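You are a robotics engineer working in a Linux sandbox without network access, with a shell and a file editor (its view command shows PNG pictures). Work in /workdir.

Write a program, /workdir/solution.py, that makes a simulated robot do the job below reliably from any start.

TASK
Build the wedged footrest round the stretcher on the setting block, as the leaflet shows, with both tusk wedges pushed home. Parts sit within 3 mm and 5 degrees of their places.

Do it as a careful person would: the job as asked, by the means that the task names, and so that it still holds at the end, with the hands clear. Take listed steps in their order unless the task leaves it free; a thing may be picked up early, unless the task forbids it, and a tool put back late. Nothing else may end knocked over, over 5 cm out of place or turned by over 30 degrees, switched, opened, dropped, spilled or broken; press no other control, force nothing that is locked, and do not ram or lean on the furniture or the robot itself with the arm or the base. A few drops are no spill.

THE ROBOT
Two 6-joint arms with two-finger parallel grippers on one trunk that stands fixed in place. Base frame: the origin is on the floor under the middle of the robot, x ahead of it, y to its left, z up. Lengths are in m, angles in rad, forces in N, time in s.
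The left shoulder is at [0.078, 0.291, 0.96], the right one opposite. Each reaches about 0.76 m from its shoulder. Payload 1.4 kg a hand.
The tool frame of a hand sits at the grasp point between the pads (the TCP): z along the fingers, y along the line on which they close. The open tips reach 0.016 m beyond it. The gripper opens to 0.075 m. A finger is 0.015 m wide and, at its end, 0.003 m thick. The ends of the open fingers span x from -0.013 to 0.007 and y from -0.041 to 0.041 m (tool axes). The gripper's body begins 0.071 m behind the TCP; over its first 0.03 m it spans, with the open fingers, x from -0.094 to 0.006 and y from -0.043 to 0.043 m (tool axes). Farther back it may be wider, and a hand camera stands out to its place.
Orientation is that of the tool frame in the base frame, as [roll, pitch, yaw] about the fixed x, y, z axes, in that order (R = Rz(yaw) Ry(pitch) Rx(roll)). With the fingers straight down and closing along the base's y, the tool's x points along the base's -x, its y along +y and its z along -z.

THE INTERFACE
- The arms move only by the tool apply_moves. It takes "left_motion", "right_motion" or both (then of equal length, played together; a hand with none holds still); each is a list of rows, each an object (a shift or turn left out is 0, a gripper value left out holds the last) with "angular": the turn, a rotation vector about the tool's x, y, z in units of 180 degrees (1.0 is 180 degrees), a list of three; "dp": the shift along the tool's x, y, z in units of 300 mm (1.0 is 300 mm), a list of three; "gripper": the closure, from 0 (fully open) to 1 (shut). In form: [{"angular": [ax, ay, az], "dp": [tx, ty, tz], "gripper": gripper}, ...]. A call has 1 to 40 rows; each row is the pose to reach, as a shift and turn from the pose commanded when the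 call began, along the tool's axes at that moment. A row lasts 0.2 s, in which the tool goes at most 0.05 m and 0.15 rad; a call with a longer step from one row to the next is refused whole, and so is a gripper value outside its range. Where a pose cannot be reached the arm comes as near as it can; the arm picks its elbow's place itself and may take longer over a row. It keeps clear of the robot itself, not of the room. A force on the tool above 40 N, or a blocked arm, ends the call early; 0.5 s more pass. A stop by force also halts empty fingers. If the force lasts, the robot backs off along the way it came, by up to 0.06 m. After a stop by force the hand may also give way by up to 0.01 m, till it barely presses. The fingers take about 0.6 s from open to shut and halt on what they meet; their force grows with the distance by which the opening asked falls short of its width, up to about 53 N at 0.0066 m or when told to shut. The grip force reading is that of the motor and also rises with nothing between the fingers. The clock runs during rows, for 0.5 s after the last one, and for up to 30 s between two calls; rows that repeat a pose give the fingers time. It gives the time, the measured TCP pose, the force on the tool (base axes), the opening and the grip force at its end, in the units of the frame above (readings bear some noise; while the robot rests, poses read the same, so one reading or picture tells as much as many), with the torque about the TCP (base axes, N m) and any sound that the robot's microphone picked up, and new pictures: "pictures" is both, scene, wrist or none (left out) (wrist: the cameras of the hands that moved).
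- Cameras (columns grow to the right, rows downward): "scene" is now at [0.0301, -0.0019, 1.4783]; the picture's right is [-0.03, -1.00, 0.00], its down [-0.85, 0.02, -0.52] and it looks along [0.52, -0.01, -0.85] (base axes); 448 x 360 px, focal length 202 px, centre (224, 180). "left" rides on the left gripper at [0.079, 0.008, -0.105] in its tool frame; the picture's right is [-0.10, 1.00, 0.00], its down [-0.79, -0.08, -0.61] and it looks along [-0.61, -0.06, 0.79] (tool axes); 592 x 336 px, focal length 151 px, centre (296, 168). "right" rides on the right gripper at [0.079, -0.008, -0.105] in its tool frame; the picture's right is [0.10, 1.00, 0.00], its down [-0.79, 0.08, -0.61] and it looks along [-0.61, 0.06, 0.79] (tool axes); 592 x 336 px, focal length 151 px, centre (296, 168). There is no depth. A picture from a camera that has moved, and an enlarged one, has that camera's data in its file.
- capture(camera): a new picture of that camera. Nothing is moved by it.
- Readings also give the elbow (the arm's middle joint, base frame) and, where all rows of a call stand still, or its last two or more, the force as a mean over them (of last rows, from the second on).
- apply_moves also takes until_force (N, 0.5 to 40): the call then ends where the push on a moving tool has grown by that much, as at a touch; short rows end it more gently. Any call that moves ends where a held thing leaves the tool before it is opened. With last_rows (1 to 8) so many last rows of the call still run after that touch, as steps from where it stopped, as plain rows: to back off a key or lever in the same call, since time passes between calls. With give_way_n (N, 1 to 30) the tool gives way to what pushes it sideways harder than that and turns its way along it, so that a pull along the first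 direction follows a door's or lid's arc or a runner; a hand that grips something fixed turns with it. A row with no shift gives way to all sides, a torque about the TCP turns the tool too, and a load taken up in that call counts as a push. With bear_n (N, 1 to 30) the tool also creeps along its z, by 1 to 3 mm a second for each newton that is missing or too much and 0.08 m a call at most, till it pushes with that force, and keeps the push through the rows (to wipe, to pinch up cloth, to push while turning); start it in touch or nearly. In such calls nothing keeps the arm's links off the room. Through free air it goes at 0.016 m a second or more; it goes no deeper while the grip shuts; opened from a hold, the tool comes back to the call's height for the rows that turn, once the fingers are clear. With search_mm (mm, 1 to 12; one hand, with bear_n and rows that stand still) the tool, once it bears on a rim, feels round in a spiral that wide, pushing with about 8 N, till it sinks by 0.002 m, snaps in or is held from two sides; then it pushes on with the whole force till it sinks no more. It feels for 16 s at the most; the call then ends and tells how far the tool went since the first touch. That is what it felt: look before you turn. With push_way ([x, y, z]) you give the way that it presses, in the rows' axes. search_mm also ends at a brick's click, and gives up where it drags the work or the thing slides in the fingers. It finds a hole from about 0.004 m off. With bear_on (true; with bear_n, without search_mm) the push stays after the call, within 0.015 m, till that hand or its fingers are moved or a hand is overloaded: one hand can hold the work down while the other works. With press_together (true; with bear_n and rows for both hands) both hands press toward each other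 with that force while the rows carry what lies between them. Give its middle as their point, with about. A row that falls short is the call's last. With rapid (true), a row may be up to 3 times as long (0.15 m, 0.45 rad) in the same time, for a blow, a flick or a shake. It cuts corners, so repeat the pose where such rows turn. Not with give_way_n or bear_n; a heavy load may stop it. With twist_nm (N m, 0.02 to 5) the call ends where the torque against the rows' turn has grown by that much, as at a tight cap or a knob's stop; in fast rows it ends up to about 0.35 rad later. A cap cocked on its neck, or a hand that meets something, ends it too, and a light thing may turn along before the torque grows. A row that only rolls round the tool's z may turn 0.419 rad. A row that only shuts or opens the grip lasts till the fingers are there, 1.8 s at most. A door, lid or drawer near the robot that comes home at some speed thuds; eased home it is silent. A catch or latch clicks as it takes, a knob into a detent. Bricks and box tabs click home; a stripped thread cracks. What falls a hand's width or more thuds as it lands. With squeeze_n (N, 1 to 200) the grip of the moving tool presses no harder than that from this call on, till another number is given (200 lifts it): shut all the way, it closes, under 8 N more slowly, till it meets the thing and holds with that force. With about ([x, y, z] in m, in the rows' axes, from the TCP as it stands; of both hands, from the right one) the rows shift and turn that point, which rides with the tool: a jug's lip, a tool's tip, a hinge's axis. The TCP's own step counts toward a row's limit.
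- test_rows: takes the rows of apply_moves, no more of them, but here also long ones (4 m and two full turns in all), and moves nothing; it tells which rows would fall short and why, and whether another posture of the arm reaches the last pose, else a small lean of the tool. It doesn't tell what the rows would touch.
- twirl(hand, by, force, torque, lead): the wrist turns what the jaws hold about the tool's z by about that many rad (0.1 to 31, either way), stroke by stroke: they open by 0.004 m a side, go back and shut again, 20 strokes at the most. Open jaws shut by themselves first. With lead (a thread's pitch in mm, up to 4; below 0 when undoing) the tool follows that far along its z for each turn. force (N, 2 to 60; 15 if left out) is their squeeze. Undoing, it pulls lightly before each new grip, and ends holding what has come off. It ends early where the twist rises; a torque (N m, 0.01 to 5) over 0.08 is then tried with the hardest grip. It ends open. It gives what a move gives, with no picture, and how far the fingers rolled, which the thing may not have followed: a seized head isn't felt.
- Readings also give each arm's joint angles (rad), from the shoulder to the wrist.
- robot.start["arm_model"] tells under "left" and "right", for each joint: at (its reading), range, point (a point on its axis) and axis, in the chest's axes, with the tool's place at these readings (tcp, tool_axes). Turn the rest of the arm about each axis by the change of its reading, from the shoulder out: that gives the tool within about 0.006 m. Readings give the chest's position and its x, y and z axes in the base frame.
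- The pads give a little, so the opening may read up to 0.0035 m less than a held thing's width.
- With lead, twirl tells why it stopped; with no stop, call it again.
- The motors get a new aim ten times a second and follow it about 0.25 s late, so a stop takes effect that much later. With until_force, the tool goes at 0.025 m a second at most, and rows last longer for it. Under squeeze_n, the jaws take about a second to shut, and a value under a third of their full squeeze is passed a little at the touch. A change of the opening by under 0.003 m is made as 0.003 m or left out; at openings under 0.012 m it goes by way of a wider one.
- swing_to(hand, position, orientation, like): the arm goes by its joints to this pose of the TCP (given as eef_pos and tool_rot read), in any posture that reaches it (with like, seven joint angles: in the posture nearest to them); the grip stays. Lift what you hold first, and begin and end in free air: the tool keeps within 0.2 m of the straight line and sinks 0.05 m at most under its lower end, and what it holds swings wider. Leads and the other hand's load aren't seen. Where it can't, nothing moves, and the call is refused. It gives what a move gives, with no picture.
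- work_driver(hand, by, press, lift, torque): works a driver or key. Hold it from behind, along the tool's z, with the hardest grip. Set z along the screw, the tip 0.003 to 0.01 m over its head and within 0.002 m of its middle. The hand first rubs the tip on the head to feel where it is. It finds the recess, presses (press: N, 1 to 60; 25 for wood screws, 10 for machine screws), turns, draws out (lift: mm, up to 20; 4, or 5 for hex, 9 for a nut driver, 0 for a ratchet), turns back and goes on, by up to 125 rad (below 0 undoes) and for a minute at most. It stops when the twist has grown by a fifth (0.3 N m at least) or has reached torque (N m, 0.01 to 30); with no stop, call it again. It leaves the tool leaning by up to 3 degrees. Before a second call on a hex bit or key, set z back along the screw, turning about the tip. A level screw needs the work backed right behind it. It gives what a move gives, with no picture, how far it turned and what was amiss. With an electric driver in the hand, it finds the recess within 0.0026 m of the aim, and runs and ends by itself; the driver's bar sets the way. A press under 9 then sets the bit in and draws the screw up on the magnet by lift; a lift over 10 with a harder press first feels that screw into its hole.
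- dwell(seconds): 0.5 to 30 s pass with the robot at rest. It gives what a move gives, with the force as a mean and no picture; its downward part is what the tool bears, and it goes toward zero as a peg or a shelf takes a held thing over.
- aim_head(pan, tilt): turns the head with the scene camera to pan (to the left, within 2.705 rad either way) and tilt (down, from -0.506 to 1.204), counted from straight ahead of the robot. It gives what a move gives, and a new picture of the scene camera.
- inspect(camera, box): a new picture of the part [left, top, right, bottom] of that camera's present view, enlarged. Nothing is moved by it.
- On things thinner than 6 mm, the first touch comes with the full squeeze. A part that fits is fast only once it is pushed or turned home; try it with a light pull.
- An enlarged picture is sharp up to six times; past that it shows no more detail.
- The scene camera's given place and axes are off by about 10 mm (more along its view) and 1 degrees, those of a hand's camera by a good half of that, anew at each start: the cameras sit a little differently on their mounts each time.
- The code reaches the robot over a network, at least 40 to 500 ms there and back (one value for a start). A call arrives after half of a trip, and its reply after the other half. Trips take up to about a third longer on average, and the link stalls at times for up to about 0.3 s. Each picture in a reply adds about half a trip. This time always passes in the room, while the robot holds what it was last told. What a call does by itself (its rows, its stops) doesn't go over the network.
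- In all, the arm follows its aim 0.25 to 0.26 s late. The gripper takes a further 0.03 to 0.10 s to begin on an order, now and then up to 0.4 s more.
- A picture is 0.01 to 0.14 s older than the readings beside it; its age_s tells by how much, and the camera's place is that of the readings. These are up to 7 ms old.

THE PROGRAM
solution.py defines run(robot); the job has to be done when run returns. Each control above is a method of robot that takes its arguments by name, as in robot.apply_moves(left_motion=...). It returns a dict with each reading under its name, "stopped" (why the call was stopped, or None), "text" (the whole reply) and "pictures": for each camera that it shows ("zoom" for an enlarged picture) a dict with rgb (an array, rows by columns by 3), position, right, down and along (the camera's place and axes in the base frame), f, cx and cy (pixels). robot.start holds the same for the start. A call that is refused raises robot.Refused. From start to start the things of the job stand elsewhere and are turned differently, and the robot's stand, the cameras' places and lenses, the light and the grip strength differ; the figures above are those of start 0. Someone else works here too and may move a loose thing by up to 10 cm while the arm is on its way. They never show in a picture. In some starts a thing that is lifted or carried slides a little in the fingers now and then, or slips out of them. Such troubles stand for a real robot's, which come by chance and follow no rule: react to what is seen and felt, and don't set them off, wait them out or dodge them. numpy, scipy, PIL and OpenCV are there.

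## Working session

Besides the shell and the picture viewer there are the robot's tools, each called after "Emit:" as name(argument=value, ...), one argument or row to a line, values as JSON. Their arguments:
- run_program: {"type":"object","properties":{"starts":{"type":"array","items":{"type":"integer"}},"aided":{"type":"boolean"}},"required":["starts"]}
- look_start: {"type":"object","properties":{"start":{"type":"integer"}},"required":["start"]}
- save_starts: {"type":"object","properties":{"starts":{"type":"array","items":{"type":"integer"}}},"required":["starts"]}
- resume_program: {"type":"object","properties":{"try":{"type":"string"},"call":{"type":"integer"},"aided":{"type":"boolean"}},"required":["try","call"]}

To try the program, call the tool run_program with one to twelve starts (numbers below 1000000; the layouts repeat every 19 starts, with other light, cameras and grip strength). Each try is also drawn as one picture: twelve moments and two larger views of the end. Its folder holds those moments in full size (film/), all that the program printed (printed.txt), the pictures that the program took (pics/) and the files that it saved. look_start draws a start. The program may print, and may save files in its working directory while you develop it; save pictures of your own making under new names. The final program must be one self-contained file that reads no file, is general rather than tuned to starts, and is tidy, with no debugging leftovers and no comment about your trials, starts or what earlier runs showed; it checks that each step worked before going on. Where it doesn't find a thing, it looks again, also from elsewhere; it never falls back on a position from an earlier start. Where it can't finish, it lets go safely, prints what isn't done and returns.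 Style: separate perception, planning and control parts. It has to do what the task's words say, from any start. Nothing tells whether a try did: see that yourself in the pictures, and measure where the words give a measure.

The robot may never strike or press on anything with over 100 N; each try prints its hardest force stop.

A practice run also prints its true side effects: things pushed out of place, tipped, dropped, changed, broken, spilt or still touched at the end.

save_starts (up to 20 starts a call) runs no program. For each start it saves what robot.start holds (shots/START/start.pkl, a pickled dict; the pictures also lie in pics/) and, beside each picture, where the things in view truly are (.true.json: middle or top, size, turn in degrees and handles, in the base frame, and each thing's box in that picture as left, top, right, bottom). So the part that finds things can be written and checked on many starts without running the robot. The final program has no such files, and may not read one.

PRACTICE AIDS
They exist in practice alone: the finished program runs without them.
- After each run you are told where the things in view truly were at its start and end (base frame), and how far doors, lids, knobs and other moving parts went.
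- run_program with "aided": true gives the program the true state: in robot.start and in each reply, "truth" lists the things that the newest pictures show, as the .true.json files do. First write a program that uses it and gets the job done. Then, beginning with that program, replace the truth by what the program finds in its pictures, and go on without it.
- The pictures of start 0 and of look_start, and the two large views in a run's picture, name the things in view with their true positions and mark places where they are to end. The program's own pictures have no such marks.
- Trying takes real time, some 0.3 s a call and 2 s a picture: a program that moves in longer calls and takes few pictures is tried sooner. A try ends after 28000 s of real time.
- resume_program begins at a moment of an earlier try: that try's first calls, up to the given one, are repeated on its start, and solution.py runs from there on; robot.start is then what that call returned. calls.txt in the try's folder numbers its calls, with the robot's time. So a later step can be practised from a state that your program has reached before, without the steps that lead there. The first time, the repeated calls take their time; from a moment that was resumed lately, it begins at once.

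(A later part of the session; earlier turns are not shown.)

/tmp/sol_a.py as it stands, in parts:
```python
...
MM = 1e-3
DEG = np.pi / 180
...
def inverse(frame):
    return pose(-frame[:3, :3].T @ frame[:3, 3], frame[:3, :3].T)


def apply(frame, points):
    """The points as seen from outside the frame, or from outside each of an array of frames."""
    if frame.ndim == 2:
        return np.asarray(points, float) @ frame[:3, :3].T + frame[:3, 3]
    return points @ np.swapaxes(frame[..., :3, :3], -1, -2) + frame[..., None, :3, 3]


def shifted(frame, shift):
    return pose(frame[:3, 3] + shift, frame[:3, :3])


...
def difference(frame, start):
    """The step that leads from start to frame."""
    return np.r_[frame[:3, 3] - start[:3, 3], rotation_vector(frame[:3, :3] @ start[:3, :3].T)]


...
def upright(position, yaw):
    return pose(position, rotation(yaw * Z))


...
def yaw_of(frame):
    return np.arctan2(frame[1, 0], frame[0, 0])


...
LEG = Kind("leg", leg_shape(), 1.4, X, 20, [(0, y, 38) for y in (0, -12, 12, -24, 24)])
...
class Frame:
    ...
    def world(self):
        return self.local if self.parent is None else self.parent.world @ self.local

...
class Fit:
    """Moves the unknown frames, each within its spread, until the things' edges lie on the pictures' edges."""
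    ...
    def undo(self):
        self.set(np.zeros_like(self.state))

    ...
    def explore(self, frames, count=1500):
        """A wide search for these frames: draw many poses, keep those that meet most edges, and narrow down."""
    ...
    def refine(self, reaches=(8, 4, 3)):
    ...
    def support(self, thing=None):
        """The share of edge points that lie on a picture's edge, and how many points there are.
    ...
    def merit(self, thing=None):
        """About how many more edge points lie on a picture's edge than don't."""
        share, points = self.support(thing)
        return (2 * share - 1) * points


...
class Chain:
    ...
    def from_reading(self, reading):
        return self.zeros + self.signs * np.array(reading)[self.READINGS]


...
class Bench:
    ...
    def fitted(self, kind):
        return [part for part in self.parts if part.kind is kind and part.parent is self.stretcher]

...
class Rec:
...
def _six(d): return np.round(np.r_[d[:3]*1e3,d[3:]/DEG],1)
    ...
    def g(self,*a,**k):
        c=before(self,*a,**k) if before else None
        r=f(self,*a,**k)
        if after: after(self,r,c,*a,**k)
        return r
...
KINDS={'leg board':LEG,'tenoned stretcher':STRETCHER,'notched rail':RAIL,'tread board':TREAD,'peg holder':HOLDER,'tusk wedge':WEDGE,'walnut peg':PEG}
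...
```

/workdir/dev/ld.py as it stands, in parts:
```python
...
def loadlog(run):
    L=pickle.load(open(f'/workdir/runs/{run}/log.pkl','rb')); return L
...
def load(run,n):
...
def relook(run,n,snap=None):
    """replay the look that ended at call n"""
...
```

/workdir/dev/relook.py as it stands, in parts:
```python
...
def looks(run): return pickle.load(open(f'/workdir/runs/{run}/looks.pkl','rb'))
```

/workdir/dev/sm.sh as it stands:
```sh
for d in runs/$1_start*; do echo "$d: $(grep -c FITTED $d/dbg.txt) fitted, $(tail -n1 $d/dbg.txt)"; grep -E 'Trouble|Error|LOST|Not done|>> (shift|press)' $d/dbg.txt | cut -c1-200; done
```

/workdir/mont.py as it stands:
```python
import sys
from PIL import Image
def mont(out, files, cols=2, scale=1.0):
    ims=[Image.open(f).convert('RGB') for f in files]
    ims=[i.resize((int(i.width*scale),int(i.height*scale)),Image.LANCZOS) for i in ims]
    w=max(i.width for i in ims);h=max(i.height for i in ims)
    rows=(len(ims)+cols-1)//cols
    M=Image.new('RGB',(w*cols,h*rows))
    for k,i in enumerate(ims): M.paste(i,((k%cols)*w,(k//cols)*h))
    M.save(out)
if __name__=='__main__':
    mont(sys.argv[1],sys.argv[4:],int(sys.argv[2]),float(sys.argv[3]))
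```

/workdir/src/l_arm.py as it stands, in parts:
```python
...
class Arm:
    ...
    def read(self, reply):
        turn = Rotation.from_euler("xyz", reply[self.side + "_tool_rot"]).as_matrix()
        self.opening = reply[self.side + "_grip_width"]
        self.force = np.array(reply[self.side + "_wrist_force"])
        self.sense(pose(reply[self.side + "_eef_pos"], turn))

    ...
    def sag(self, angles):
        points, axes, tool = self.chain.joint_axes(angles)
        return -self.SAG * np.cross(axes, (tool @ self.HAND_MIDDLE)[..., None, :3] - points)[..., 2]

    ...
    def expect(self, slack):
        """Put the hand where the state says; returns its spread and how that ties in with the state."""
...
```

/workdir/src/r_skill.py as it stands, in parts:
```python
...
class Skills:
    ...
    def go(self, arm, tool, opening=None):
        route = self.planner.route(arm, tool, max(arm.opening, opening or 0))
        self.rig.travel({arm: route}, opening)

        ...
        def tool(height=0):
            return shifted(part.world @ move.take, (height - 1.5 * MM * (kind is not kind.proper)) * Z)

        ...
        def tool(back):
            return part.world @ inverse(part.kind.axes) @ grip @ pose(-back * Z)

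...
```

```bash
cd /workdir; bash dev/sm.sh 030 | cut -c1-170; grep -c layout /tmp/p3.txt; grep -hE '<<|FAIL|Error' /tmp/p3.txt
```

```text
runs/030_start128: 3 fitted, END 388 1305
Trouble: the rail does not go into its seat
Trouble: the fallen rail can't be picked up
Trouble: the fallen rail can't be picked up
Trouble: the fallen rail can't be picked up
Trouble: the fallen rail can't be picked up
Trouble: the fallen rail can't be picked up
Trouble: the fallen rail can't be picked up
Not done. Parts not in their places: wedge, rail, rail, peg, peg, peg, peg, tread, tread
runs/030_start129: 11 fitted, END 429 1027
runs/030_start130: 11 fitted, END 492 1227
[25] >> shift leg 
[47] >> shift rail 
runs/030_start131: 11 fitted, END 620 1574
[204] >> shift rail 
[204] >> shift rail 
Trouble: there is no way to bring a rail to its place
[215] >> shift rail 
[215] >> shift rail 
[265] look r hand[-0.  -0.2  0.1  0.   0.   0. ] str:0.96/47 rai:0.93/46 leg:0.94/67 rai:0.66/87 wed:0.85/28 | rai[ 0.9 -0.4  1.6  0.7  4.1  0.2] LOST ['rail'] (1.8s)
Trouble: the rail is not where it was
[272] look r hand[-0.5  0.5  0.1  0.   0.   0.1] rai:0.89/25 leg:1.00/16 rai:0.69/90 |  LOST ['rail'] (1.6s)
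[293] >> shift rail 
[487] >> shift tread 
[514] look l hand[ 2.5 -0.4 -0.1  0.2 -0.1 -0.2] str:1.00/26 leg:0.96/48 tre:0.65/80 tre:0.89/45 | tre[141.7  71.5   0.    0.    0.   -1.5] LOST ['tread'] (1.8s)
Trouble: the tread is not where it was
[532] >> shift tread 
runs/030_start132: 11 fitted, END 433 1071
runs/030_start133: 12 fitted, END 641 1617
Trouble: the rail does not go into its seat
[377] >> press  right 
runs/030_start134: 11 fitted, END 466 1238
runs/030_start135: 5 fitted, END 388 1054
[30] >> shift tread 
[30] >> shift tread 
[30] >> shift tread 
[30] >> shift tread 
[30] >> shift peg holder 
Trouble: the arm fell short of its aim
Trouble: the arm fell short of its aim
Trouble: the arm fell short of its aim
Trouble: the arm fell short of its aim
Trouble: the arm fell short of its aim
Trouble: the arm fell short of its aim
Not done. Parts not in their places: peg, peg, peg, peg, tread, tread
66
layout 12 real 3 lL40 lR30 wR50 wL-20 <<c0.42>> rR50/L9 rL30 pR40 pL40 pR20 pL20 tR50/L6 tL30 247s
layout 12 real 8 lL40 lR30 wR50 wL-20 <<c0.42>> rR50/L9 rL30 pR40 pL40 pR20 pL20 tR50/L6 tL40 139s
layout 12 real 22 lL40 lR30 wR50 wL-20 <<c0.42>> rR50/L9 rR30 pR40 pL40 pR20 pL20 tL50/L4 tL40 104s
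layout 12 real 24 lL40 lR30 wR50 wL-20 <<c0.65>> rR50/L9 rL30 pR40 pL40 pR20 pL20 tL50/L4 tL40 75s
layout 17 real 12 lL20 lR50 wR60 wL-10 <<c0.65>> rL40/L9/T24 rR50 pL50 pL30 pR30 pL20 tL40/L6 tL30 75s
layout 17 real 24 lL20 lR50 wR60 wL-10 <<c0.65>> rL50/L9/T24 rR50 pL50 pL30 pR30 pL20 tL50/L4 tL30 59s
layout 17 real 27 lL20 lR40 wR50 wL-10 <<c0.65>> rL50/L9/T18 rR40 pR40 pL30 pR30 pL20 tL50/L4 tL30 67s
layout 0 real 1 lL30 lR30 wR-30 wL-10 <<c0.42>> rL50/L6 rR30 pR40 pL40 pR20 pL30 tL50/L4 tL30 73s
layout 0 real 3 lL30 lR30 wR50 wL50 <<c0.42>> rR50/L9 rR30 pR40 pL40 pR20 pL30 tR50/L6 tL30 113s
```

```bash
cd /workdir; grep -n 'FITTED\|plan\|Trouble' runs/030_start128/dbg.txt | cut -c1-200; sed -n '/plan rail/,/>> seek/p' runs/030_start128/dbg.txt | cut -c1-175 | awk 'NR>10' | head -130
```

```text
9:[25] plan leg [597. 162. 800.] ('left', array([ 0.,  4., 45.]), 'tilt', 30, 'yaw', 7, 1, 'lean', 0, 1, 'drop', 0) (0.2s)
35:[53] plan leg [ 513. -276.  800.] ('right', array([ 0.,  3., 46.]), 'tilt', 20, 'yaw', 33, 1, 'lean', 0, 1, 'drop', 0) (0.0s)
80:[105] FITTED leg 1 0 [ 0.4 -0.4 -0.2] 0.1 386s 
81:[105] plan wedge [ 344. -150.  777.] ('right', array([ 7.,  0., 32.]), 'tilt', -20, 'yaw', -88, -89, 'lean', 0, 1, 'drop', 0) (0.6s)
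107:[139] FITTED wedge 1 0 [-0.1  0.1  0. ] 0.7 461s [[348, 65, 777, -92.0, 0], [552, -168, 806, -89.0, 0]]
108:[139] plan wedge [346.  73. 777.] ('left', array([ 3.,  0., 32.]), 'tilt', -10, 'yaw', -90, 92, 'lean', 0, 1, 'drop', 0) (0.0s)
136:[175] FITTED wedge -1 0 [-0.2  0.3 -0.2] 0.6 550s [[550, 68, 805, 90.0, 0], [552, -168, 805, -90.0, 0]]
137:[175] plan rail [ 516. -380.  756.] ('right', array([-46.,   0.,   7.]), 'tilt', 50, 'yaw', 2, 92, 'lean', 6, 1, 'drop', 0) (1.5s)
263:Trouble: the rail does not go into its seat
286:Trouble: the fallen rail can't be picked up
291:Trouble: the fallen rail can't be picked up
296:Trouble: the fallen rail can't be picked up
301:Trouble: the fallen rail can't be picked up
306:Trouble: the fallen rail can't be picked up
311:Trouble: the fallen rail can't be picked up
[187] look r hand[-0.2 -0.3  0.1  0.   0.   0. ] str:0.90/56 leg:0.96/86 rai:1.00/58 wed:0.96/40 | rai[ 0.6  0.1  0.7 -0.1  2.7 -0.1]  (1.7s)
[189] look r hand[-4.9 -0.6 -5.8 -0.2  0.9  0.1] str:0.83/15 peg:0.92/26 leg:0.93/278 rai:1.00/9 tre:1.00/3 leg:0.97/55 rai:0.97/59 tre:1.00/23 peg:0.00/1 wed:1.00/32 | peg[2.
[190]   move r err[-0.  -2.7 -2.7 -0.4  0.5 -0.2] lag[ 0.   1.6  1.6  0.3 -0.3  0.1]
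[190] >> sink right  32  
[191]   move r err[-0.7 -0.2 -4.3  0.2  0.4 -0.3] lag[ 0.4  1.7  4.2  0.1 -0.5  0.3]
[192]   move r err[-0.1  0.   3.1  0.1 -0.4  0.3] lag[ 0.4  1.7  2.4  0.1 -0.3  0.1]
[193]   move r err[ 0.2  3.6  2.3  0.1 -0.3  0.3] lag[ 0.3 -0.5  1.   0.  -0.2 -0.1]
[194]   move r err[-0.1 -1.2  0.6  0.  -0.1 -0.1] lag[ 0.4  0.2  0.6  0.  -0.1 -0. ]
[195]   move r err[-2.   0.  -4.5 -0.1  0.3  0.1] lag[ 1.5  0.2  3.3  0.  -0.3 -0.1]
[197] look r hand[ 0.8 -0.7  1.5 -0.1 -0.  -0. ] str:0.84/229 peg:0.18/17 leg:0.63/473 rai:1.00/155 leg:0.94/182 rai:0.89/203 wed:1.00/14 wed:0.61/74 |   (3.4s)
[198]   move r err[ 0.4  0.1 -0.9 -0.   0.1 -0.2] lag[ 1.3  0.2  3.8  0.1 -0.3  0. ]
[199]   move r err[ 1.1  0.1  3.3  0.1 -0.3  0.1] lag[ 1.   0.2  3.8  0.1 -0.2 -0. ]
[199] >> sink right  16  
[200]   move r err[-1.8  0.8  4.8  0.5  0.5  0. ] lag[ 2.1 -0.3  1.  -0.2 -0.5 -0. ]
[201]   move r err[-1.5  0.9  4.8  0.5  0.3  0.2] lag[ 3.  -0.8 -1.9 -0.5 -0.7 -0.2]
[202]   move r err[-1.4  1.1  4.7  0.5  0.2  0.1] lag[ 3.8 -1.5 -4.7 -0.8 -0.8 -0.2]
[203]   move r err[-1.6  1.3  3.8  0.5  0.5  0.1] lag[ 4.8 -2.3 -7.  -1.1 -1.1 -0.3]
[204]   move r err[-1.9  1.9  3.4  0.5  0.2 -0. ] lag[ 6.  -3.4 -9.  -1.4 -1.2 -0.3]
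[206] look r hand[-0.1 -0.1  1.6  0.1 -0.3  0.2] str:0.85/246 peg:0.00/9 leg:0.81/367 rai:1.00/165 leg:1.00/154 rai:0.87/200 wed:1.00/14 wed:0.47/71 |   (3.6s)
[207]   move r err[-1.9  2.4  4.3  1.1  0.2  0.5] lag[  7.1  -4.8 -11.6  -2.1  -1.4  -0.6]
[208]   move r err[-1.4  1.9  4.1  0.9  0.2  0.2] lag[  7.9  -6.  -14.1  -2.6  -1.5  -0.7]
[209]   move r err[-1.2  0.6  2.9  0.8  0.4  0.1] lag[  8.6  -6.3 -15.   -3.   -1.8  -0.8]
[210]   move r err[-1.   1.4  3.3  0.7  0.2  0.1] lag[  9.2  -7.1 -15.   -3.   -1.9  -0.9]
[211]   move r err[-0.8  1.5  3.5  0.6  0.3  0.1] lag[  9.7  -8.  -15.   -3.   -2.1  -1. ]
[212]   move r err[-2.3  2.5 13.4  0.7  0.1  0.1] lag[ 10.4  -8.8 -15.   -3.   -2.1  -1. ]
[213]   move r err[-2.   0.6 16.9  1.   0.2 -0.1] lag[ 11.   -9.  -15.   -3.   -2.2  -0.9]
[214]   move r err[-0.7  0.8  2.1  0.9  0.4 -0.1] lag[ 11.4  -9.4 -15.   -3.   -2.4  -0.9]
[215]   move r err[-0.7  0.6  1.8  0.7  0.3 -0. ] lag[ 11.8  -9.8 -15.   -3.   -2.6  -0.9]
[216]   move r err[-0.6  0.   1.3  0.8  0.2  0. ] lag[ 12.1  -9.8 -15.   -3.   -2.7  -0.9]
[217]   move r err[-1.3  0.5 12.6  0.8  0.3 -0. ] lag[ 12.5  -9.9 -15.   -3.   -2.8  -0.9]
[218]   move r err[-1.8  0.5 16.   1.1  0.4 -0.1] lag[ 13.  -10.1 -15.   -3.   -2.9  -0.8]
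[219]   move r err[-0.5  1.1  1.3  1.   0.5  0. ] lag[ 13.3 -10.8 -15.   -3.   -3.   -0.9]
[220]   move r err[-0.3  0.2  0.7  0.9  0.3 -0. ] lag[ 13.5 -10.9 -15.   -3.   -3.   -0.8]
[222] look r hand[-0.7  0.1  1.3 -0.  -0.  -0. ] str:0.84/254 peg:0.00/12 leg:0.73/361 rai:1.00/166 leg:0.97/143 rai:0.90/202 wed:1.00/14 wed:0.67/69 |   (3.7s)
[223]   move r err[-2.   0.8  0.9  0.5  1.  -0.2] lag[ 14.7 -11.3 -15.   -3.   -3.   -0.7]
[224]   move r err[-1.8  0.6  0.8  0.5  1.1 -0. ] lag[ 15.  -11.7 -15.   -3.   -3.   -0.7]
[225]   move r err[-1.7  0.7  0.7  0.5  1.3  0.1] lag[ 15.  -12.1 -15.   -3.   -3.   -0.8]
[226]   move r err[-1.7  0.6  0.7  0.5  1.3  0.1] lag[ 15.  -12.4 -15.   -3.   -3.   -0.8]
[227]   move r err[-1.7  0.1  0.1  0.4  1.1 -0. ] lag[ 15.  -12.4 -15.   -3.   -3.   -0.8]
[228]   move r err[-2.9  0.3 11.1  0.7  0.9 -0.1] lag[ 15.  -12.5 -15.   -3.   -3.   -0.8]
[229]   move r err[-3.1  0.2 14.5  1.   1.4 -0.1] lag[ 15.  -12.6 -15.   -3.   -3.   -0.8]
[230]   move r err[-0.7  0.2 -0.6  0.9  1.3 -0.1] lag[ 15.  -12.7 -14.7  -3.   -3.   -0.7]
[231]   move r err[-0.8  0.  -0.5  0.9  1.2  0. ] lag[ 15.  -12.7 -14.4  -3.   -3.   -0.7]
[232]   move r err[-0.5 -0.1 -0.9  0.8  1.5  0. ] lag[ 15.  -12.7 -13.8  -3.   -3.   -0.8]
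[233]   move r err[-0.7 -0.2 -1.   0.7  1.5  0. ] lag[ 15.  -12.5 -13.2  -3.   -3.   -0.8]
[234]   move r err[-1.1 -0.5 -1.1  0.6  1.5 -0.1] lag[ 15.  -12.2 -12.6  -3.   -3.   -0.7]
[235]   move r err[-0.4 -0.6 -1.2  0.6  1.4 -0.1] lag[ 15.  -11.9 -11.8  -3.   -3.   -0.7]
[236]   move r err[-0.5 -0.7 -1.1  0.5  1.3 -0.1] lag[ 15.  -11.4 -11.1  -3.   -3.   -0.6]
[237]   move r err[-0.2 -0.9 -0.5  0.5  1.2 -0.2] lag[ 15.  -10.9 -10.8  -3.   -3.   -0.4]
[238]   move r err[-0.3 -0.3 -0.3  0.4  1.1 -0.2] lag[ 15.  -10.7 -10.6  -3.   -3.   -0.3]
[239]   move r err[-0.2 -1.2 -1.2  0.4  1.6  0. ] lag[ 15.  -10.   -9.9  -3.   -3.   -0.3]
[240]   move r err[-1.1 -0.4  9.9  0.3  1.3 -0.2] lag[15.  -9.8 -9.9 -3.  -3.  -0.3]
[241]   move r err[-1.3 -0.3 13.6  0.5  1.5 -0.1] lag[15.  -9.7 -9.9 -3.  -3.  -0.2]
[242]   move r err[-0.8 -0.7 -1.8  0.3  1.9 -0.1] lag[15.  -9.3 -8.8 -3.  -3.  -0.2]
[243]   move r err[-0.7 -1.  -1.4  0.1  2.  -0. ] lag[15.  -8.8 -8.  -3.  -3.  -0.2]
[244]   move r err[-0.9 -1.  -1.4  0.1  1.6  0. ] lag[15.  -8.2 -7.1 -3.  -3.  -0.2]
[245]   move r err[-0.8 -1.1 -0.4  0.   1.6 -0.1] lag[15.  -7.5 -6.9 -3.  -3.  -0.1]
[246]   move r err[-1.  -0.6 -0.9 -0.1  1.7  0.1] lag[15.  -7.2 -6.3 -3.  -3.  -0.2]
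[248] look r hand[-0.5 -0.4  0.5  0.  -0.1  0.2] str:0.84/246 peg:0.00/17 leg:0.76/362 rai:1.00/166 leg:0.99/147 rai:0.92/204 wed:1.00/14 wed:0.64/68 |   (3.8s)
[249]   move r err[-1.5  0.8 -1.3 -0.3  1.9  0. ] lag[15.  -7.7 -5.6 -2.8 -3.  -0.2]
[250]   move r err[-1.2  0.4 -1.5 -0.2  2.  -0. ] lag[15.  -7.9 -4.7 -2.7 -3.  -0.2]
[251]   move r err[-1.7 -0.1 -1.6 -0.1  1.9  0.1] lag[15.  -7.8 -3.7 -2.6 -3.  -0.2]
[252]   move r err[-1.3 -0.1 -1.3 -0.1  1.9 -0. ] lag[15.  -7.8 -2.9 -2.5 -3.  -0.2]
[253]   move r err[-1.4 -0.5 -1.3 -0.3  2.  -0. ] lag[15.  -7.4 -2.2 -2.4 -3.  -0.2]
[254]   move r err[-2.6 -0.7  8.5  0.1  1.6 -0.1] lag[15.  -7.2 -2.2 -2.4 -3.  -0.1]
[255]   move r err[-2.6 -0.7 12.4  0.1  2.  -0.1] lag[15.  -7.  -2.2 -2.5 -3.  -0.1]
[256]   move r err[-1.5 -1.6 -2.5 -0.3  2.3 -0.1] lag[15.  -6.1 -0.7 -2.3 -3.  -0.1]
[257]   move r err[-1.7 -1.2 -2.  -0.4  2.1 -0.2] lag[15.  -5.4  0.5 -2.1 -3.   0.1]
[258]   move r err[-1.8 -1.7 -2.1 -0.4  2.2 -0.2] lag[15.  -4.4  1.8 -1.8 -3.   0.2]
[259]   move r err[-1.2 -0.5 -0.3 -0.3  2.  -0.1] lag[15.  -4.1  2.  -1.6 -3.   0.2]
[260]   move r err[-0.7 -0.6 -0.7 -0.4  2.2  0. ] lag[15.  -3.7  2.4 -1.4 -3.   0.2]
[261]   move r err[-1.2 -1.2 -1.3 -0.4  2.1 -0. ] lag[15.  -3.   3.2 -1.2 -3.   0.2]
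[262]   move r err[-1.1 -1.2 -0.4 -0.3  2.1 -0.1] lag[15.  -2.2  3.5 -1.  -3.   0.3]
[263]   move r err[-1.8  0.  -1.8 -0.4  2.5  0.1] lag[15.  -2.2  4.6 -0.8 -3.   0.2]
[264]   move r err[-1.7 -1.1 -1.  -0.3  2.4  0. ] lag[15.  -1.6  5.2 -0.6 -3.   0.2]
[265]   move r err[-1.9  0.2 -1.  -0.2  2.1  0.1] lag[15.  -1.7  5.8 -0.5 -3.   0.1]
[266]   move r err[-2.7 -1.   9.4  0.2  2.1 -0.2] lag[15.  -1.4  5.8 -0.5 -3.   0.2]
[267]   move r err[-2.7 -0.6 13.5  0.5  2.  -0.1] lag[15.  -1.2  5.8 -0.7 -3.   0.3]
[268]   move r err[-1.6 -0.  -0.6 -0.1  2.5  0.2] lag[15.  -1.2  6.1 -0.6 -3.   0.1]
[269]   move r err[-1.4 -0.1 -0.1 -0.   1.9 -0. ] lag[15.  -1.1  6.2 -0.6 -3.   0.2]
[270]   move r err[-1.2 -0.1 -0.6 -0.1  2.2 -0.1] lag[15.  -1.1  6.5 -0.5 -3.   0.2]
[271]   move r err[-1.2 -0.3  0.  -0.1  2.2 -0.1] lag[15.  -0.9  6.5 -0.5 -3.   0.3]
[272]   move r err[-1.5  1.3  0.3 -0.1  2.1  0.1] lag[15.  -1.6  6.3 -0.5 -3.   0.2]
[274] look r hand[-0.1 -0.5 -0.1 -0.1 -0.3  0.1] str:0.84/247 peg:0.00/15 leg:0.79/374 rai:1.00/166 leg:0.99/152 rai:0.93/202 wed:1.00/14 wed:0.63/64 |   (2.9s)
[275]   move r err[-1.4 -0.4 -1.  -0.3  2.1  0. ] lag[15.  -1.4  6.9 -0.3 -3.   0.2]
[276]   move r err[-1.4 -0.2 -0.7 -0.4  2.3  0.1] lag[15.  -1.2  7.3 -0.1 -3.   0.2]
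[277]   move r err[-1.1 -0.2 -0.7 -0.2  2.1 -0. ] lag[15.  -1.1  7.8  0.1 -3.   0.2]
[278]   move r err[-1.4 -0.4 -1.4 -0.2  2.3 -0. ] lag[15.  -0.8  8.6  0.2 -3.   0.2]
[279]   move r err[-1.3 -0.3 -0.9 -0.1  2.1 -0. ] lag[15.  -0.7  9.1  0.2 -3.   0.2]
[280]   move r err[-2.6 -0.2 10.   0.3  1.8  0. ] lag[15.  -0.6  9.1  0.2 -3.   0.2]
[281]   move r err[-2.6  0.1 13.1  0.6  2.1 -0.1] lag[15.  -0.7  9.1 -0.  -3.   0.2]
[282]   move r err[-1.5  0.5 -0.7 -0.   2.3  0. ] lag[15.  -0.9  9.6 -0.  -3.   0.2]
[283]   move r err[-1.9  0.7 -0.7  0.1  2.1 -0. ] lag[15.  -1.4 10.  -0.1 -3.   0.2]
[284]   move r err[-1.5  0.5  1.  -0.1  1.9  0.1] lag[15.  -1.7  9.3  0.  -3.   0.1]
[285]   move r err[-1.  -0.   0.9 -0.3  1.9  0.1] lag[15.  -1.6  8.8  0.2 -3.   0.1]
[286]   move r err[-1.2  0.3  0.5  0.   1.8  0.2] lag[15.  -1.8  8.5  0.2 -3.  -0. ]
[287]   move r err[-2.3  0.7  0.4  0.1  2.1  0.1] lag[15.  -2.3  8.3  0.1 -3.  -0.1]
[288]   move r err[-2.4  0.9 -0.7  0.3  2.3  0.2] lag[15.  -2.8  8.7 -0.1 -3.  -0.2]
[289]   move r err[-2.7  0.7 -0.3  0.1  2.3  0. ] lag[15.  -3.2  8.9 -0.2 -3.  -0.2]
[290]   move r err[-3.1  0.8 -0.8  0.1  2.3  0.1] lag[15.  -3.7  9.3 -0.2 -3.  -0.3]
[291]   move r err[-2.9  0.2  0.3  0.1  1.8  0. ] lag[15.  -3.8  9.2 -0.3 -3.  -0.3]
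[292]   move r err[-4.1  0.5  9.6  0.3  2.2 -0. ] lag[15.  -4.   9.2 -0.4 -3.  -0.3]
[293]   move r err[-4.1  0.3 12.8  0.6  2.4 -0.1] lag[15.  -4.1  9.2 -0.6 -3.  -0.3]
[294]   move r err[-1.9 -1.1  0.5 -0.3  2.2 -0. ] lag[15.  -3.4  8.9 -0.4 -3.  -0.2]
[295]   move r err[-1.5 -1.3  2.6 -0.3  1.7  0.3] lag[15.  -2.6  7.3 -0.2 -3.  -0.4]
[296]   move r err[-2.  -0.8  0.1  0.1  2.1 -0.2] lag[15.  -2.2  7.2 -0.3 -3.  -0.3]
[297]   move r err[-1.6  0.   1.   0.   2.2 -0.1] lag[15.  -2.2  6.6 -0.3 -3.  -0.2]
[298]   move r err[-1.5 -0.5 -0.1  0.1  2.  -0.2] lag[15.  -1.9  6.7 -0.3 -3.  -0.1]
[300] look r hand[-0.3 -0.1  0.3 -0.  -0.2  0.2] str:0.83/251 peg:0.00/14 leg:0.80/388 rai:1.00/165 leg:0.99/151 rai:0.93/203 wed:0.87/13 wed:0.59/61 |   (2.7s)
[301]   move r err[-1.4 -0.3  0.4 -0.4  1.5  0.1] lag[15.  -1.7  6.4 -0.1 -3.  -0.1]
[302]   move r err[-1.  -0.3  0.2 -0.3  1.8  0. ] lag[15.  -1.5  6.3  0.1 -3.  -0.1]
[303]   move r err[-1.4 -0.2 -0.1 -0.3  1.9 -0.1] lag[15.  -1.4  6.4  0.2 -3.  -0.1]
[304]   move r err[-1.1 -0.2  0.3 -0.1  1.9 -0.1] lag[15.  -1.3  6.2  0.3 -3.  -0. ]
[305]   move r err[-1.5 -0.7 -0.3 -0.   1.9 -0.2] lag[15.  -0.9  6.4  0.3 -3.   0.1]
[306]   move r err[-2.6  1.1  9.8  0.4  1.8 -0. ] lag[15.  -1.2  6.4  0.2 -3.   0.1]
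[307]   move r err[-2.2 -0.1 13.2  0.9  2.4 -0.1] lag[15.  -1.2  6.4 -0.1 -3.   0.2]
Trouble: the rail does not go into its seat
[307] >> take_stock
[307] >> retire left
[307] >> retire right
[308] opening 0 [0.0112]
[309]   move r err[ 1.1  0.7  4.6  0.2 -0.9  0.2] lag[-0.7 -0.4 -2.8 -0.1  0.5 -0.1]
[310]   move r err[-1.7 -0.1 -8.8 -0.2  1.2  0.1] lag[ 0.3 -0.4  2.5  0.  -0.1 -0.2]
[311]   move r err[ 1.2  2.9 10.7  1.9 -0.8  0.2] lag[-0.4 -2.1 -3.9 -1.1  0.3 -0.3]
[312]   move r err[-0.1 -0.7 -0.2  0.2  0.2 -0.1] lag[0. 0. 0. 0. 0. 0.]
[313] opening 0.0191 [0.019]
[314]   move r err[ 1.5 -0.3  2.6  0.1 -0.6  0. ] lag[-0.9  0.2 -1.6 -0.1  0.4 -0. ]
[315]   move r err[ 0.7 -1.6  0.1  0.  -0.2 -0.2] lag[-1.3  1.1 -1.6 -0.1  0.5  0.1]
[325] map None
[325] >> seek rail
```

```bash
cd /workdir; grep -E '^\[(18[0-9]|197)\] look' runs/030_start128/dbg.txt | cut -c1-330; python3 mont.py v/a.png 1 1.2 runs/030_start128/ov_0189.jpg runs/030_start128/ov_0197.jpg runs/030_start128/ov_0274.jpg
```

```text
[180] look r hand[-0.5  0.2  0.1  0.1  0.1 -0. ] str:0.93/33 leg:1.00/74 rai:1.00/92 wed:1.00/24 |   (1.0s)
[187] look r hand[-0.2 -0.3  0.1  0.   0.   0. ] str:0.90/56 leg:0.96/86 rai:1.00/58 wed:0.96/40 | rai[ 0.6  0.1  0.7 -0.1  2.7 -0.1]  (1.7s)
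[189] look r hand[-4.9 -0.6 -5.8 -0.2  0.9  0.1] str:0.83/15 peg:0.92/26 leg:0.93/278 rai:1.00/9 tre:1.00/3 leg:0.97/55 rai:0.97/59 tre:1.00/23 peg:0.00/1 wed:1.00/32 | peg[2.1 0.1 0.  0.  0.  0.5] leg[0.3 0.5 1.4 0.1 0.2 0.4]  (1.3s)
[197] look r hand[ 0.8 -0.7  1.5 -0.1 -0.  -0. ] str:0.84/229 peg:0.18/17 leg:0.63/473 rai:1.00/155 leg:0.94/182 rai:0.89/203 wed:1.00/14 wed:0.61/74 |   (3.4s)
```

View /workdir/v/a.png

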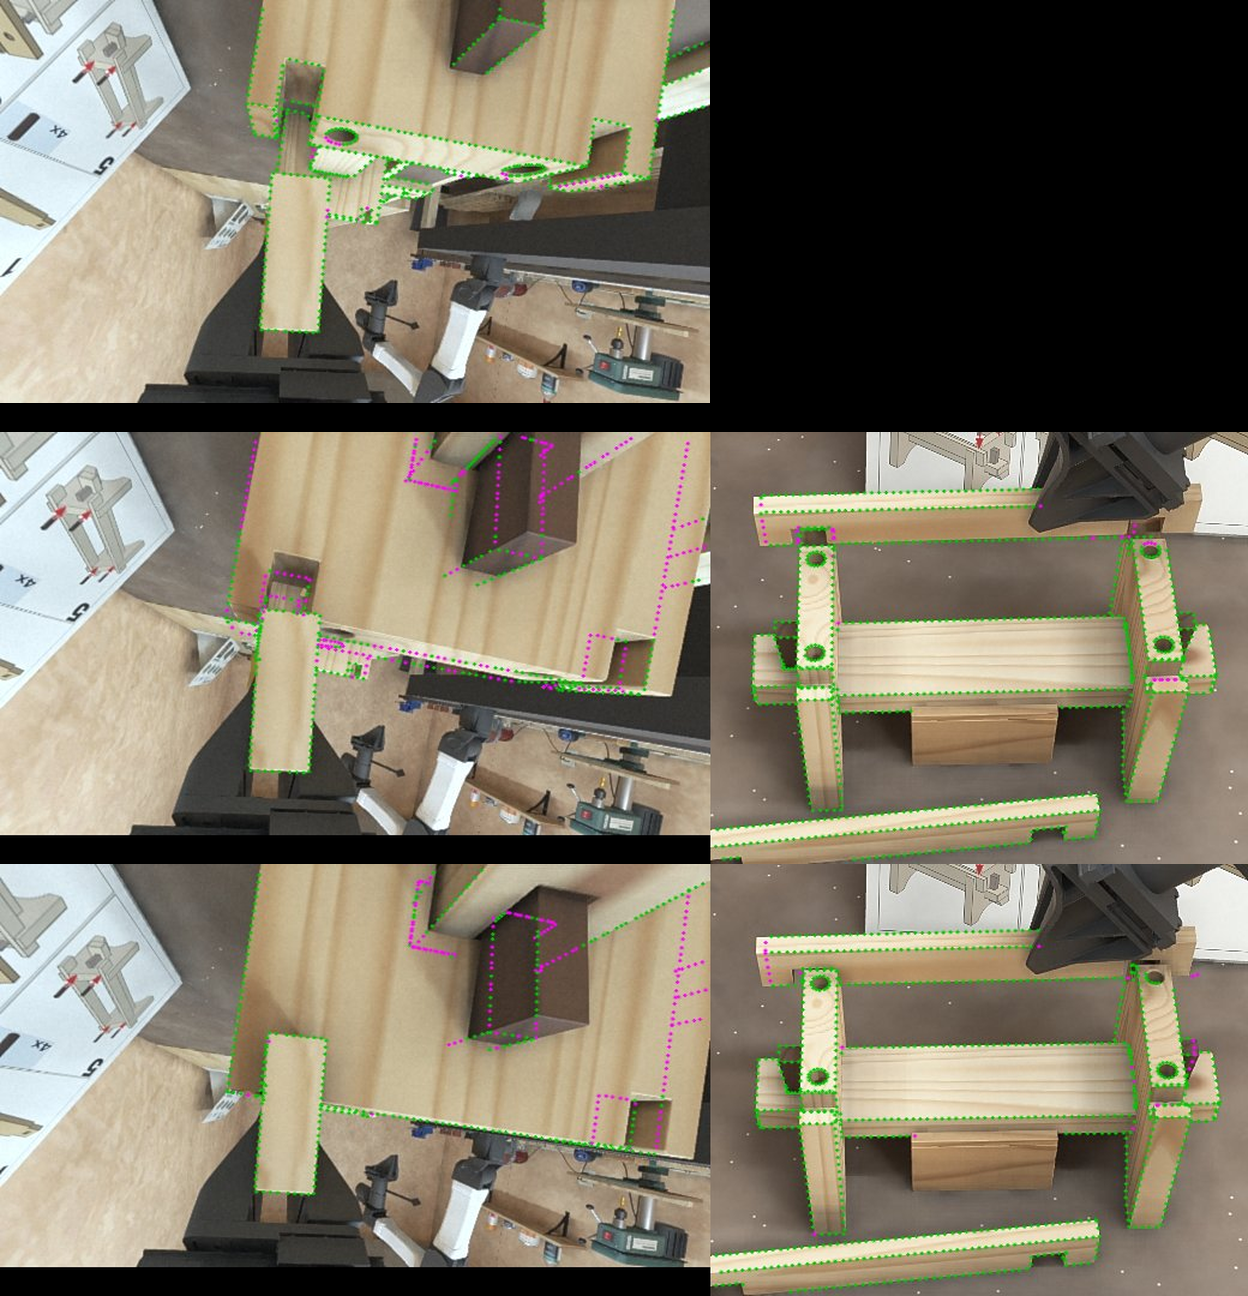

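```bash
cd /workdir; cat > dev/t43.py <<'E'
exec(open('/workdir/dev/ld.py').read())
import os; os.chdir('/tmp')
run='030_start128'
for n in (187,189,197,206):
    J=relook(run,n); arm=J.rig.arms[1]
    r=J.L[n]['r']; rr=[l['r'] for l in J.L[:n+1] if 'right_joint angles' in l['r']][-1]
    print(n,'ik',np.round(arm.angles/DEG,1),'joints',np.round(arm.chain.from_reading(rr['right_joint angles'])/DEG,1),'fk-read',_six(difference(arm.chain.tool(arm.angles),arm.reading)),'sag',np.round(arm.sag(arm.angles)/DEG,1))
    cols,_=arm.expect(1); print('   spread',np.round(np.linalg.norm(cols,axis=1)*np.r_[1e3,1e3,1e3,57,57,57],1),'tool',np.round(arm.hand.world[:3,3]*1e3,1))
    J.go()
    f=J.eyes.last; views=f.views; f.undo()
    for k in (3,6):
        J2=relook(run,n); a=J2.rig.arms[1]; e=a.expect
        a.expect=lambda slack,e=e:(lambda c,t:(k*c,None))(*e(slack))
        J2.go()
E
python3 dev/t43.py 2>&1 | cut -c1-260
```

```text
187 ik [-17.6   4.2 116.6   8.7 -14.8 -11.8] joints [-17.6   4.2 116.7   8.5 -14.8 -11.8] fk-read [ 0.  0.  0. -0. -0.  0.] sag [ 0.   0.4  0.2  0.4  0.1 -0. ]
   spread [1.1 1.  1.  0.2 0.2 0.2] tool [ 468.3 -379.6  902.7]
[0] look r hand[-0.2 -0.3  0.1  0.   0.   0. ] str:0.90/56 leg:0.96/86 rai:1.00/58 wed:0.96/40 | rai[ 0.6  0.1  0.7 -0.1  2.7 -0.1]  (0.5s)
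[0] look r hand[-0.7 -1.6  0.2  0.  -0.1  0.2] str:0.95/54 leg:0.97/84 rai:1.00/58 wed:0.96/40 | rai[ 0.6  0.1  0.7 -0.1  2.7 -0.1]  (0.6s)
[0] look r hand[-0.4 -2.3  0.   0.1 -0.1  0.3] str:0.95/55 leg:0.98/83 rai:1.00/58 wed:0.95/40 | rai[ 0.6  0.1  0.7 -0.1  2.7 -0.1]  (0.6s)
189 ik [ 10.4  64.5  14.7  78.9 -51.3 -72.6] joints [ 10.4  64.9  13.9  79.5 -51.3 -72.7] fk-read [-0. -0.  0.  0.  0.  0.] sag [-0.   0.6  0.1  0.1  0.4  0. ]
   spread [1.4 1.1 1.1 0.2 0.2 0.2] tool [607.8 -83.7 913.4]
[0] look r hand[-4.9 -0.6 -5.8 -0.2  0.9  0.1] str:0.83/15 peg:0.92/26 leg:0.93/278 rai:1.00/9 tre:1.00/3 leg:0.97/55 rai:0.97/59 tre:1.00/23 peg:0.00/1 wed:1.00/32 | peg[2.1 0.1 0.  0.  0.  0.5] leg[0.3 0.5 1.4 0.1 0.2 0.4]  (0.4s)
[0] look r hand[-6.1 -0.5 -7.2 -0.2  1.2 -0.1] str:0.86/15 peg:0.88/29 leg:0.93/278 rai:1.00/10 tre:1.00/3 leg:0.98/54 rai:0.97/59 tre:1.00/23 peg:0.00/1 wed:1.00/45 |   (0.6s)
[0] look r hand[-6.4 -0.5 -7.3 -0.2  1.3 -0.3] str:0.79/15 peg:0.93/28 leg:0.93/278 rai:1.00/10 tre:1.00/4 leg:0.98/54 rai:0.97/59 tre:0.97/24 wed:1.00/45 |   (0.9s)
197 ik [ 10.8  61.   28.3  68.8 -51.9 -73.2] joints [ 10.8  60.9  28.5  68.6 -51.9 -73.1] fk-read [ 0. -0. -0. -0. -0. -0.] sag [-0.   0.6  0.1  0.1  0.4  0. ]
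   spread [1.1 1.1 1.  0.2 0.2 0.2] tool [600.  -80.1 881.6]
[0] look r hand[ 0.8 -0.7  1.5 -0.1 -0.  -0. ] str:0.84/229 peg:0.18/17 leg:0.63/473 rai:1.00/155 leg:0.94/182 rai:0.89/203 wed:1.00/14 wed:0.61/74 |   (1.4s)
[0] look r hand[ 1.1 -1.3  1.9 -0.1 -0.2 -0.1] str:0.84/229 peg:0.26/19 leg:0.61/474 rai:1.00/155 leg:0.92/190 rai:0.91/199 wed:1.00/14 wed:0.53/68 |   (1.4s)
[0] look r hand[ 1.  -1.3  1.8 -0.1 -0.2  0.1] str:0.86/227 peg:0.17/18 leg:0.63/471 rai:1.00/155 leg:0.94/189 rai:0.90/199 wed:1.00/14 wed:0.58/68 |   (1.3s)
206 ik [ 11.   61.6  29.9  66.  -52.  -71.9] joints [ 11.   61.8  29.5  66.4 -52.1 -72. ] fk-read [-0. -0.  0. -0.  0.  0.] sag [-0.   0.6  0.1  0.2  0.4  0. ]
   spread [1.  1.  0.9 0.2 0.2 0.2] tool [601.8 -77.7 870.2]
[0] look r hand[-0.1 -0.1  1.6  0.1 -0.3  0.2] str:0.85/246 peg:0.00/9 leg:0.81/367 rai:1.00/165 leg:1.00/154 rai:0.87/200 wed:1.00/14 wed:0.47/71 |   (1.1s)
[0] look r hand[-1.3  1.   1.9 -0.1 -0.6  1. ] str:0.83/246 peg:0.00/10 leg:0.82/375 rai:1.00/165 leg:0.99/151 rai:0.99/197 wed:1.00/14 wed:0.40/69 | rai[-2.4 -0.2 -1.7  0.  -1.4  0. ]  (0.7s)
[0] look r hand[-1.5  1.4  2.  -0.2 -0.7  1.2] str:0.84/247 peg:0.00/9 leg:0.81/377 rai:1.00/165 leg:0.99/150 rai:1.00/197 wed:1.00/14 wed:0.44/69 | rai[-2.7 -0.3 -2.   0.1 -1.6  0. ]  (0.7s)
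```

```bash
cd /workdir; cat > dev/t43.py <<'E'
exec(open('/workdir/dev/ld.py').read())
import os; os.chdir('/tmp')
run='030_start128'
for n in (189,197):
    J=relook(run,n); arm=J.rig.arms[1]; b=J.bench
    J.go(); f=J.eyes.last
    T=[t for l in J.L[n-1:n+1] for t in l['r'].get('truth',[]) if t['name'] in ('notched rail','leg board','tenoned stretcher')]
    print([(t['name'][:3],t['centre'],t['yaw'],t['tilt']) for t in T])
    print('est',[(p.name,np.round(p.world[:3,3]*1e3,1)) for p in (arm.held,b.stretcher,*b.fitted(LEG))], f.merit())
    f.undo(); h0=arm.hand.local
    for dy in (-4,0,2,4,6,8):
      for dz in (0,-3):
        arm.hand.local=shifted(h0,np.array([0,dy,dz])*MM); g=Fit(f.views,f.things,{**f.unknowns,arm.hand:1.5*f.unknowns[arm.hand]},f.others); g.explore([arm.hand]).refine()
        print(dy,dz,_six(difference(arm.hand.local,h0)),round(g.merit()),np.round(g.support(),2),np.round(arm.held.world[:3,3]*1e3,1)); g.undo()
E
python3 dev/t43.py 2>&1 | cut -c1-460
```

```text
[0] look r hand[-4.9 -0.6 -5.8 -0.2  0.9  0.1] str:0.83/15 peg:0.92/26 leg:0.93/278 rai:1.00/9 tre:1.00/3 leg:0.97/55 rai:0.97/59 tre:1.00/23 peg:0.00/1 wed:1.00/32 | peg[2.1 0.1 0.  0.  0.  0.5] leg[0.3 0.5 1.4 0.1 0.2 0.4]  (0.5s)
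[('leg', [0.55, 0.05, 0.8], -89.0, 0), ('not', [0.454, 0.012, 0.756], 95.0, 0), ('leg', [0.552, -0.15, 0.8], -90.0, 0), ('not', [0.6, -0.053, 0.898], 90.0, 5), ('ten', [0.551, -0.05, 0.799], -90.0, 0), ('leg', [0.55, 0.05, 0.8], -89.0, 0), ('not', [0.454, 0.012, 0.756], 95.0, 0), ('leg', [0.552, -0.15, 0.8], -90.0, 0), ('not', [0.603, -0.052, 0.903], 90.0, 6), ('ten', [0.551, -0.05, 0.799], -90.0, 0)]
est [('rail', array([602.5, -37.5, 902.9])), ('stretcher', array([553.1, -34.7, 799. ])), ('leg', array([ 556.5, -135.5,  801.2])), ('leg', array([550. ,  65.6, 800.2]))] 443.4721537945071
-4 0 [-5.4 -2.6 -6.4 -0.1  1.1  0. ] 466 [  0.95 518.  ] [602.1 -39.5 902.3]
-4 -3 [-5.6 -2.4 -6.7 -0.1  1.1  0. ] 460 [  0.94 520.  ] [601.9 -39.3 902.1]
0 0 [-5.5 -0.6 -6.5 -0.2  1.1  0. ] 461 [  0.95 517.  ] [602.  -37.5 902.2]
0 -3 [-5.6 -0.3 -6.8 -0.2  1.1  0. ] 464 [  0.95 516.  ] [601.8 -37.2 901.9]
2 0 [-5.5  0.4 -6.6 -0.3  1.1  0.1] 464 [  0.95 514.  ] [602.  -36.5 902. ]
2 -3 [-5.7  0.7 -6.8 -0.2  1.1  0.1] 457 [  0.95 513.  ] [601.7 -36.2 901.8]
4 0 [-5.5  1.4 -6.7 -0.3  1.1  0.1] 467 [  0.95 515.  ] [601.9 -35.5 902. ]
4 -3 [-5.6  1.7 -6.9 -0.3  1.1  0. ] 465 [  0.95 515.  ] [601.8 -35.2 901.7]
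6 0 [-5.6  2.4 -6.7 -0.3  1.1  0.1] 461 [  0.95 517.  ] [601.8 -34.6 901.9]
6 -3 [-5.7  2.7 -7.  -0.3  1.1  0.1] 460 [  0.94 518.  ] [601.8 -34.2 901.7]
8 0 [-5.5  3.4 -6.8 -0.4  1.1  0.1] 462 [  0.94 520.  ] [601.9 -33.5 901.8]
8 -3 [-5.7  3.7 -7.  -0.4  1.1  0.1] 459 [  0.94 521.  ] [601.8 -33.3 901.6]
[0] look r hand[ 0.8 -0.7  1.5 -0.1 -0.  -0. ] str:0.84/229 peg:0.18/17 leg:0.63/473 rai:1.00/155 leg:0.94/182 rai:0.89/203 wed:1.00/14 wed:0.61/74 |   (1.4s)
[('leg', [0.55, 0.05, 0.8], -89.0, 0), ('not', [0.454, 0.012, 0.756], 95.0, 0), ('leg', [0.552, -0.15, 0.8], -90.0, 0), ('not', [0.601, -0.046, 0.878], 91.0, 7), ('ten', [0.551, -0.05, 0.799], -90.0, 0), ('leg', [0.55, 0.05, 0.8], -89.0, 0), ('not', [0.454, 0.012, 0.756], 95.0, 0), ('leg', [0.552, -0.15, 0.8], -90.0, 0), ('not', [0.601, -0.046, 0.878], 91.0, 7), ('ten', [0.551, -0.05, 0.799], -90.0, 0)]
est [('rail', array([600.2, -34. , 879.6])), ('stretcher', array([552.2, -34.7, 799. ])), ('leg', array([ 554.5, -134.8,  801.7])), ('leg', array([549.6,  65.5, 799.9]))] 716.1371665349401
-4 0 [ 0.9 -5.1  1.6  0.1 -0.1 -0. ] 750 [   0.78 1341.  ] [600.2 -38.4 879.9]
-4 -3 [ 1.1 -5.3 -1.8  0.2  0.4 -0.3] 650 [   0.74 1332.  ] [600.6 -38.6 877.8]
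0 0 [ 1.  -1.   1.7 -0.1 -0.1 -0. ] 698 [   0.76 1345.  ] [600.3 -34.3 879.8]
0 -3 [ 1.9 -2.1 -1.2  0.   0.3 -0.7] 700 [   0.76 1323.  ] [601.5 -35.4 877.1]
2 0 [ 1.3  1.7  0.3  0.  -0.  -0.1] 767 [   0.79 1310.  ] [600.5 -31.3 878.7]
2 -3 [ 1.2  1.4 -2.1  0.   0.6 -0.4] 680 [   0.76 1327.  ] [600.5 -31.6 877.3]
4 0 [ 1.4  3.4  0.9  0.4 -0.1 -0.2] 902 [   0.85 1281.  ] [600.8 -30.  878.5]
4 -3 [ 1.3  3.1 -1.   0.4  0.1 -0.5] 750 [   0.79 1301.  ] [600.8 -30.1 877.5]
6 0 [ 1.8  4.1  2.2  0.2 -0.7 -0.1] 1056 [   0.9 1313. ] [601.1 -29.4 879.2]
6 -3 [ 1.6  4.1  0.3  0.3 -0.3 -0.3] 872 [   0.83 1311.  ] [601.1 -29.3 878.3]
8 0 [ 1.5  6.4  1.1 -0.  -0.5 -0.3] 921 [   0.86 1284.  ] [600.9 -26.9 878.8]
8 -3 [ 1.   7.  -1.2  0.1  0.1 -0.5] 748 [   0.79 1284.  ] [600.6 -26.3 877.8]
```

```bash
cd /workdir; cat > dev/tr.py <<'E'
"""tr.py run name n0 n1 : truth and estimate relative to the stretcher"""
exec(open('/workdir/dev/ld.py').read())
run,name,n0,n1=sys.argv[1],sys.argv[2],int(sys.argv[3]),int(sys.argv[4])
L=loadlog(run); K=pickle.load(open(f'/workdir/runs/{run}/looks.pkl','rb')); st=None
for k in K:
    n=k['n']; T=[t for l in L[n-2:n+1] for t in l['r'].get('truth',[])]
    st=([t for t in T if t['name']=='tenoned stretcher'] or [st])[-1]
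    if not n0<=n<=n1: continue
    S=[w for nm,w,p in k['parts'] if nm=='stretcher'][0]; Tt=upright(st['centre'],st['yaw']*DEG)
    for nm,w,p in k['parts']:
        if nm==name and (p=='hand' or len(sys.argv)>5):
            e=inverse(S)@w; c=[t for t in T if KINDS.get(t['name']) and KINDS[t['name']].name==name]
            t=min(c,key=lambda t:np.linalg.norm(np.array(t['centre'])-w[:3,3])) if c else None
            rr=[l['r'] for l in L[:n+1] if 'left_joint angles' in l['r']][-1]
            print(n,'est',np.round(e[:3,3]*1e3,1),'yaw',round(yaw_of(w)/DEG,1),'tilt',round(np.arccos(w[2,2])/DEG,1),np.round(e[:2,2]/DEG,1),'| true',t and (np.round(apply(inverse(Tt),t['centre'])*1e3),t['yaw'],t['tilt']),st['centre'],st['yaw'],'elbow',round(rr[k['arm']+'_joint angles'][3],2),'F',rr[k['arm']+'_wrist_force'])
E
python3 dev/tr.py 030_start128 rail 185 310
```

```text
187 est [342.3 -46.   96.9] yaw 2.1 tilt 3.1 [0.  3.1] | true (array([340., -43.,  95.]), 1.0, 4) [0.551, -0.05, 0.799] -90.0 elbow 2.28 F [-0.7, -0.8, -1.5]
189 est [  4.4  49.3 103.9] yaw 91.0 tilt 5.3 [-0.7 -5.2] | true (array([  2.,  52., 104.]), 90.0, 6) [0.551, -0.05, 0.799] -90.0 elbow 0.48 F [-4.8, -0.1, -1.2]
197 est [ 0.6 48.  80.6] yaw 91.7 tilt 6.3 [ 0.3 -6.3] | true (array([-4., 50., 79.]), 91.0, 7) [0.551, -0.05, 0.799] -90.0 elbow 0.74 F [2.7, 0.3, -0.3]
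206 est [-2.6 49.5 70.4] yaw 91.4 tilt 6.2 [ 1.2 -6.1] | true (array([-7., 51., 69.]), 90.0, 6) [0.551, -0.05, 0.799] -90.0 elbow 0.75 F [-2.2, -1.5, 1.6]
222 est [-0.7 51.2 66.2] yaw 90.7 tilt 5.3 [ 0.6 -5.3] | true (array([-7., 51., 67.]), 90.0, 5) [0.552, -0.049, 0.799] -90.0 elbow 0.75 F [-6.5, 0.6, 3.1]
248 est [-0.1 51.2 63.5] yaw 91.0 tilt 4.1 [ 0.3 -4.1] | true (array([-6., 51., 63.]), 90.0, 4) [0.552, -0.051, 0.799] -90.0 elbow 0.67 F [1.5, 0.3, 2.1]
274 est [-1.3 51.1 64.2] yaw 91.1 tilt 4.1 [-0.4 -4.1] | true (array([-7., 51., 63.]), 90.0, 4) [0.552, -0.052, 0.799] -90.0 elbow 0.65 F [6.6, -0.2, 0.5]
300 est [-0.4 51.2 64.8] yaw 90.7 tilt 4.1 [-0.8 -4. ] | true (array([-7., 52., 64.]), 90.0, 4) [0.551, -0.053, 0.799] -90.0 elbow 0.67 F [1.2, -0.3, 0.2]
```

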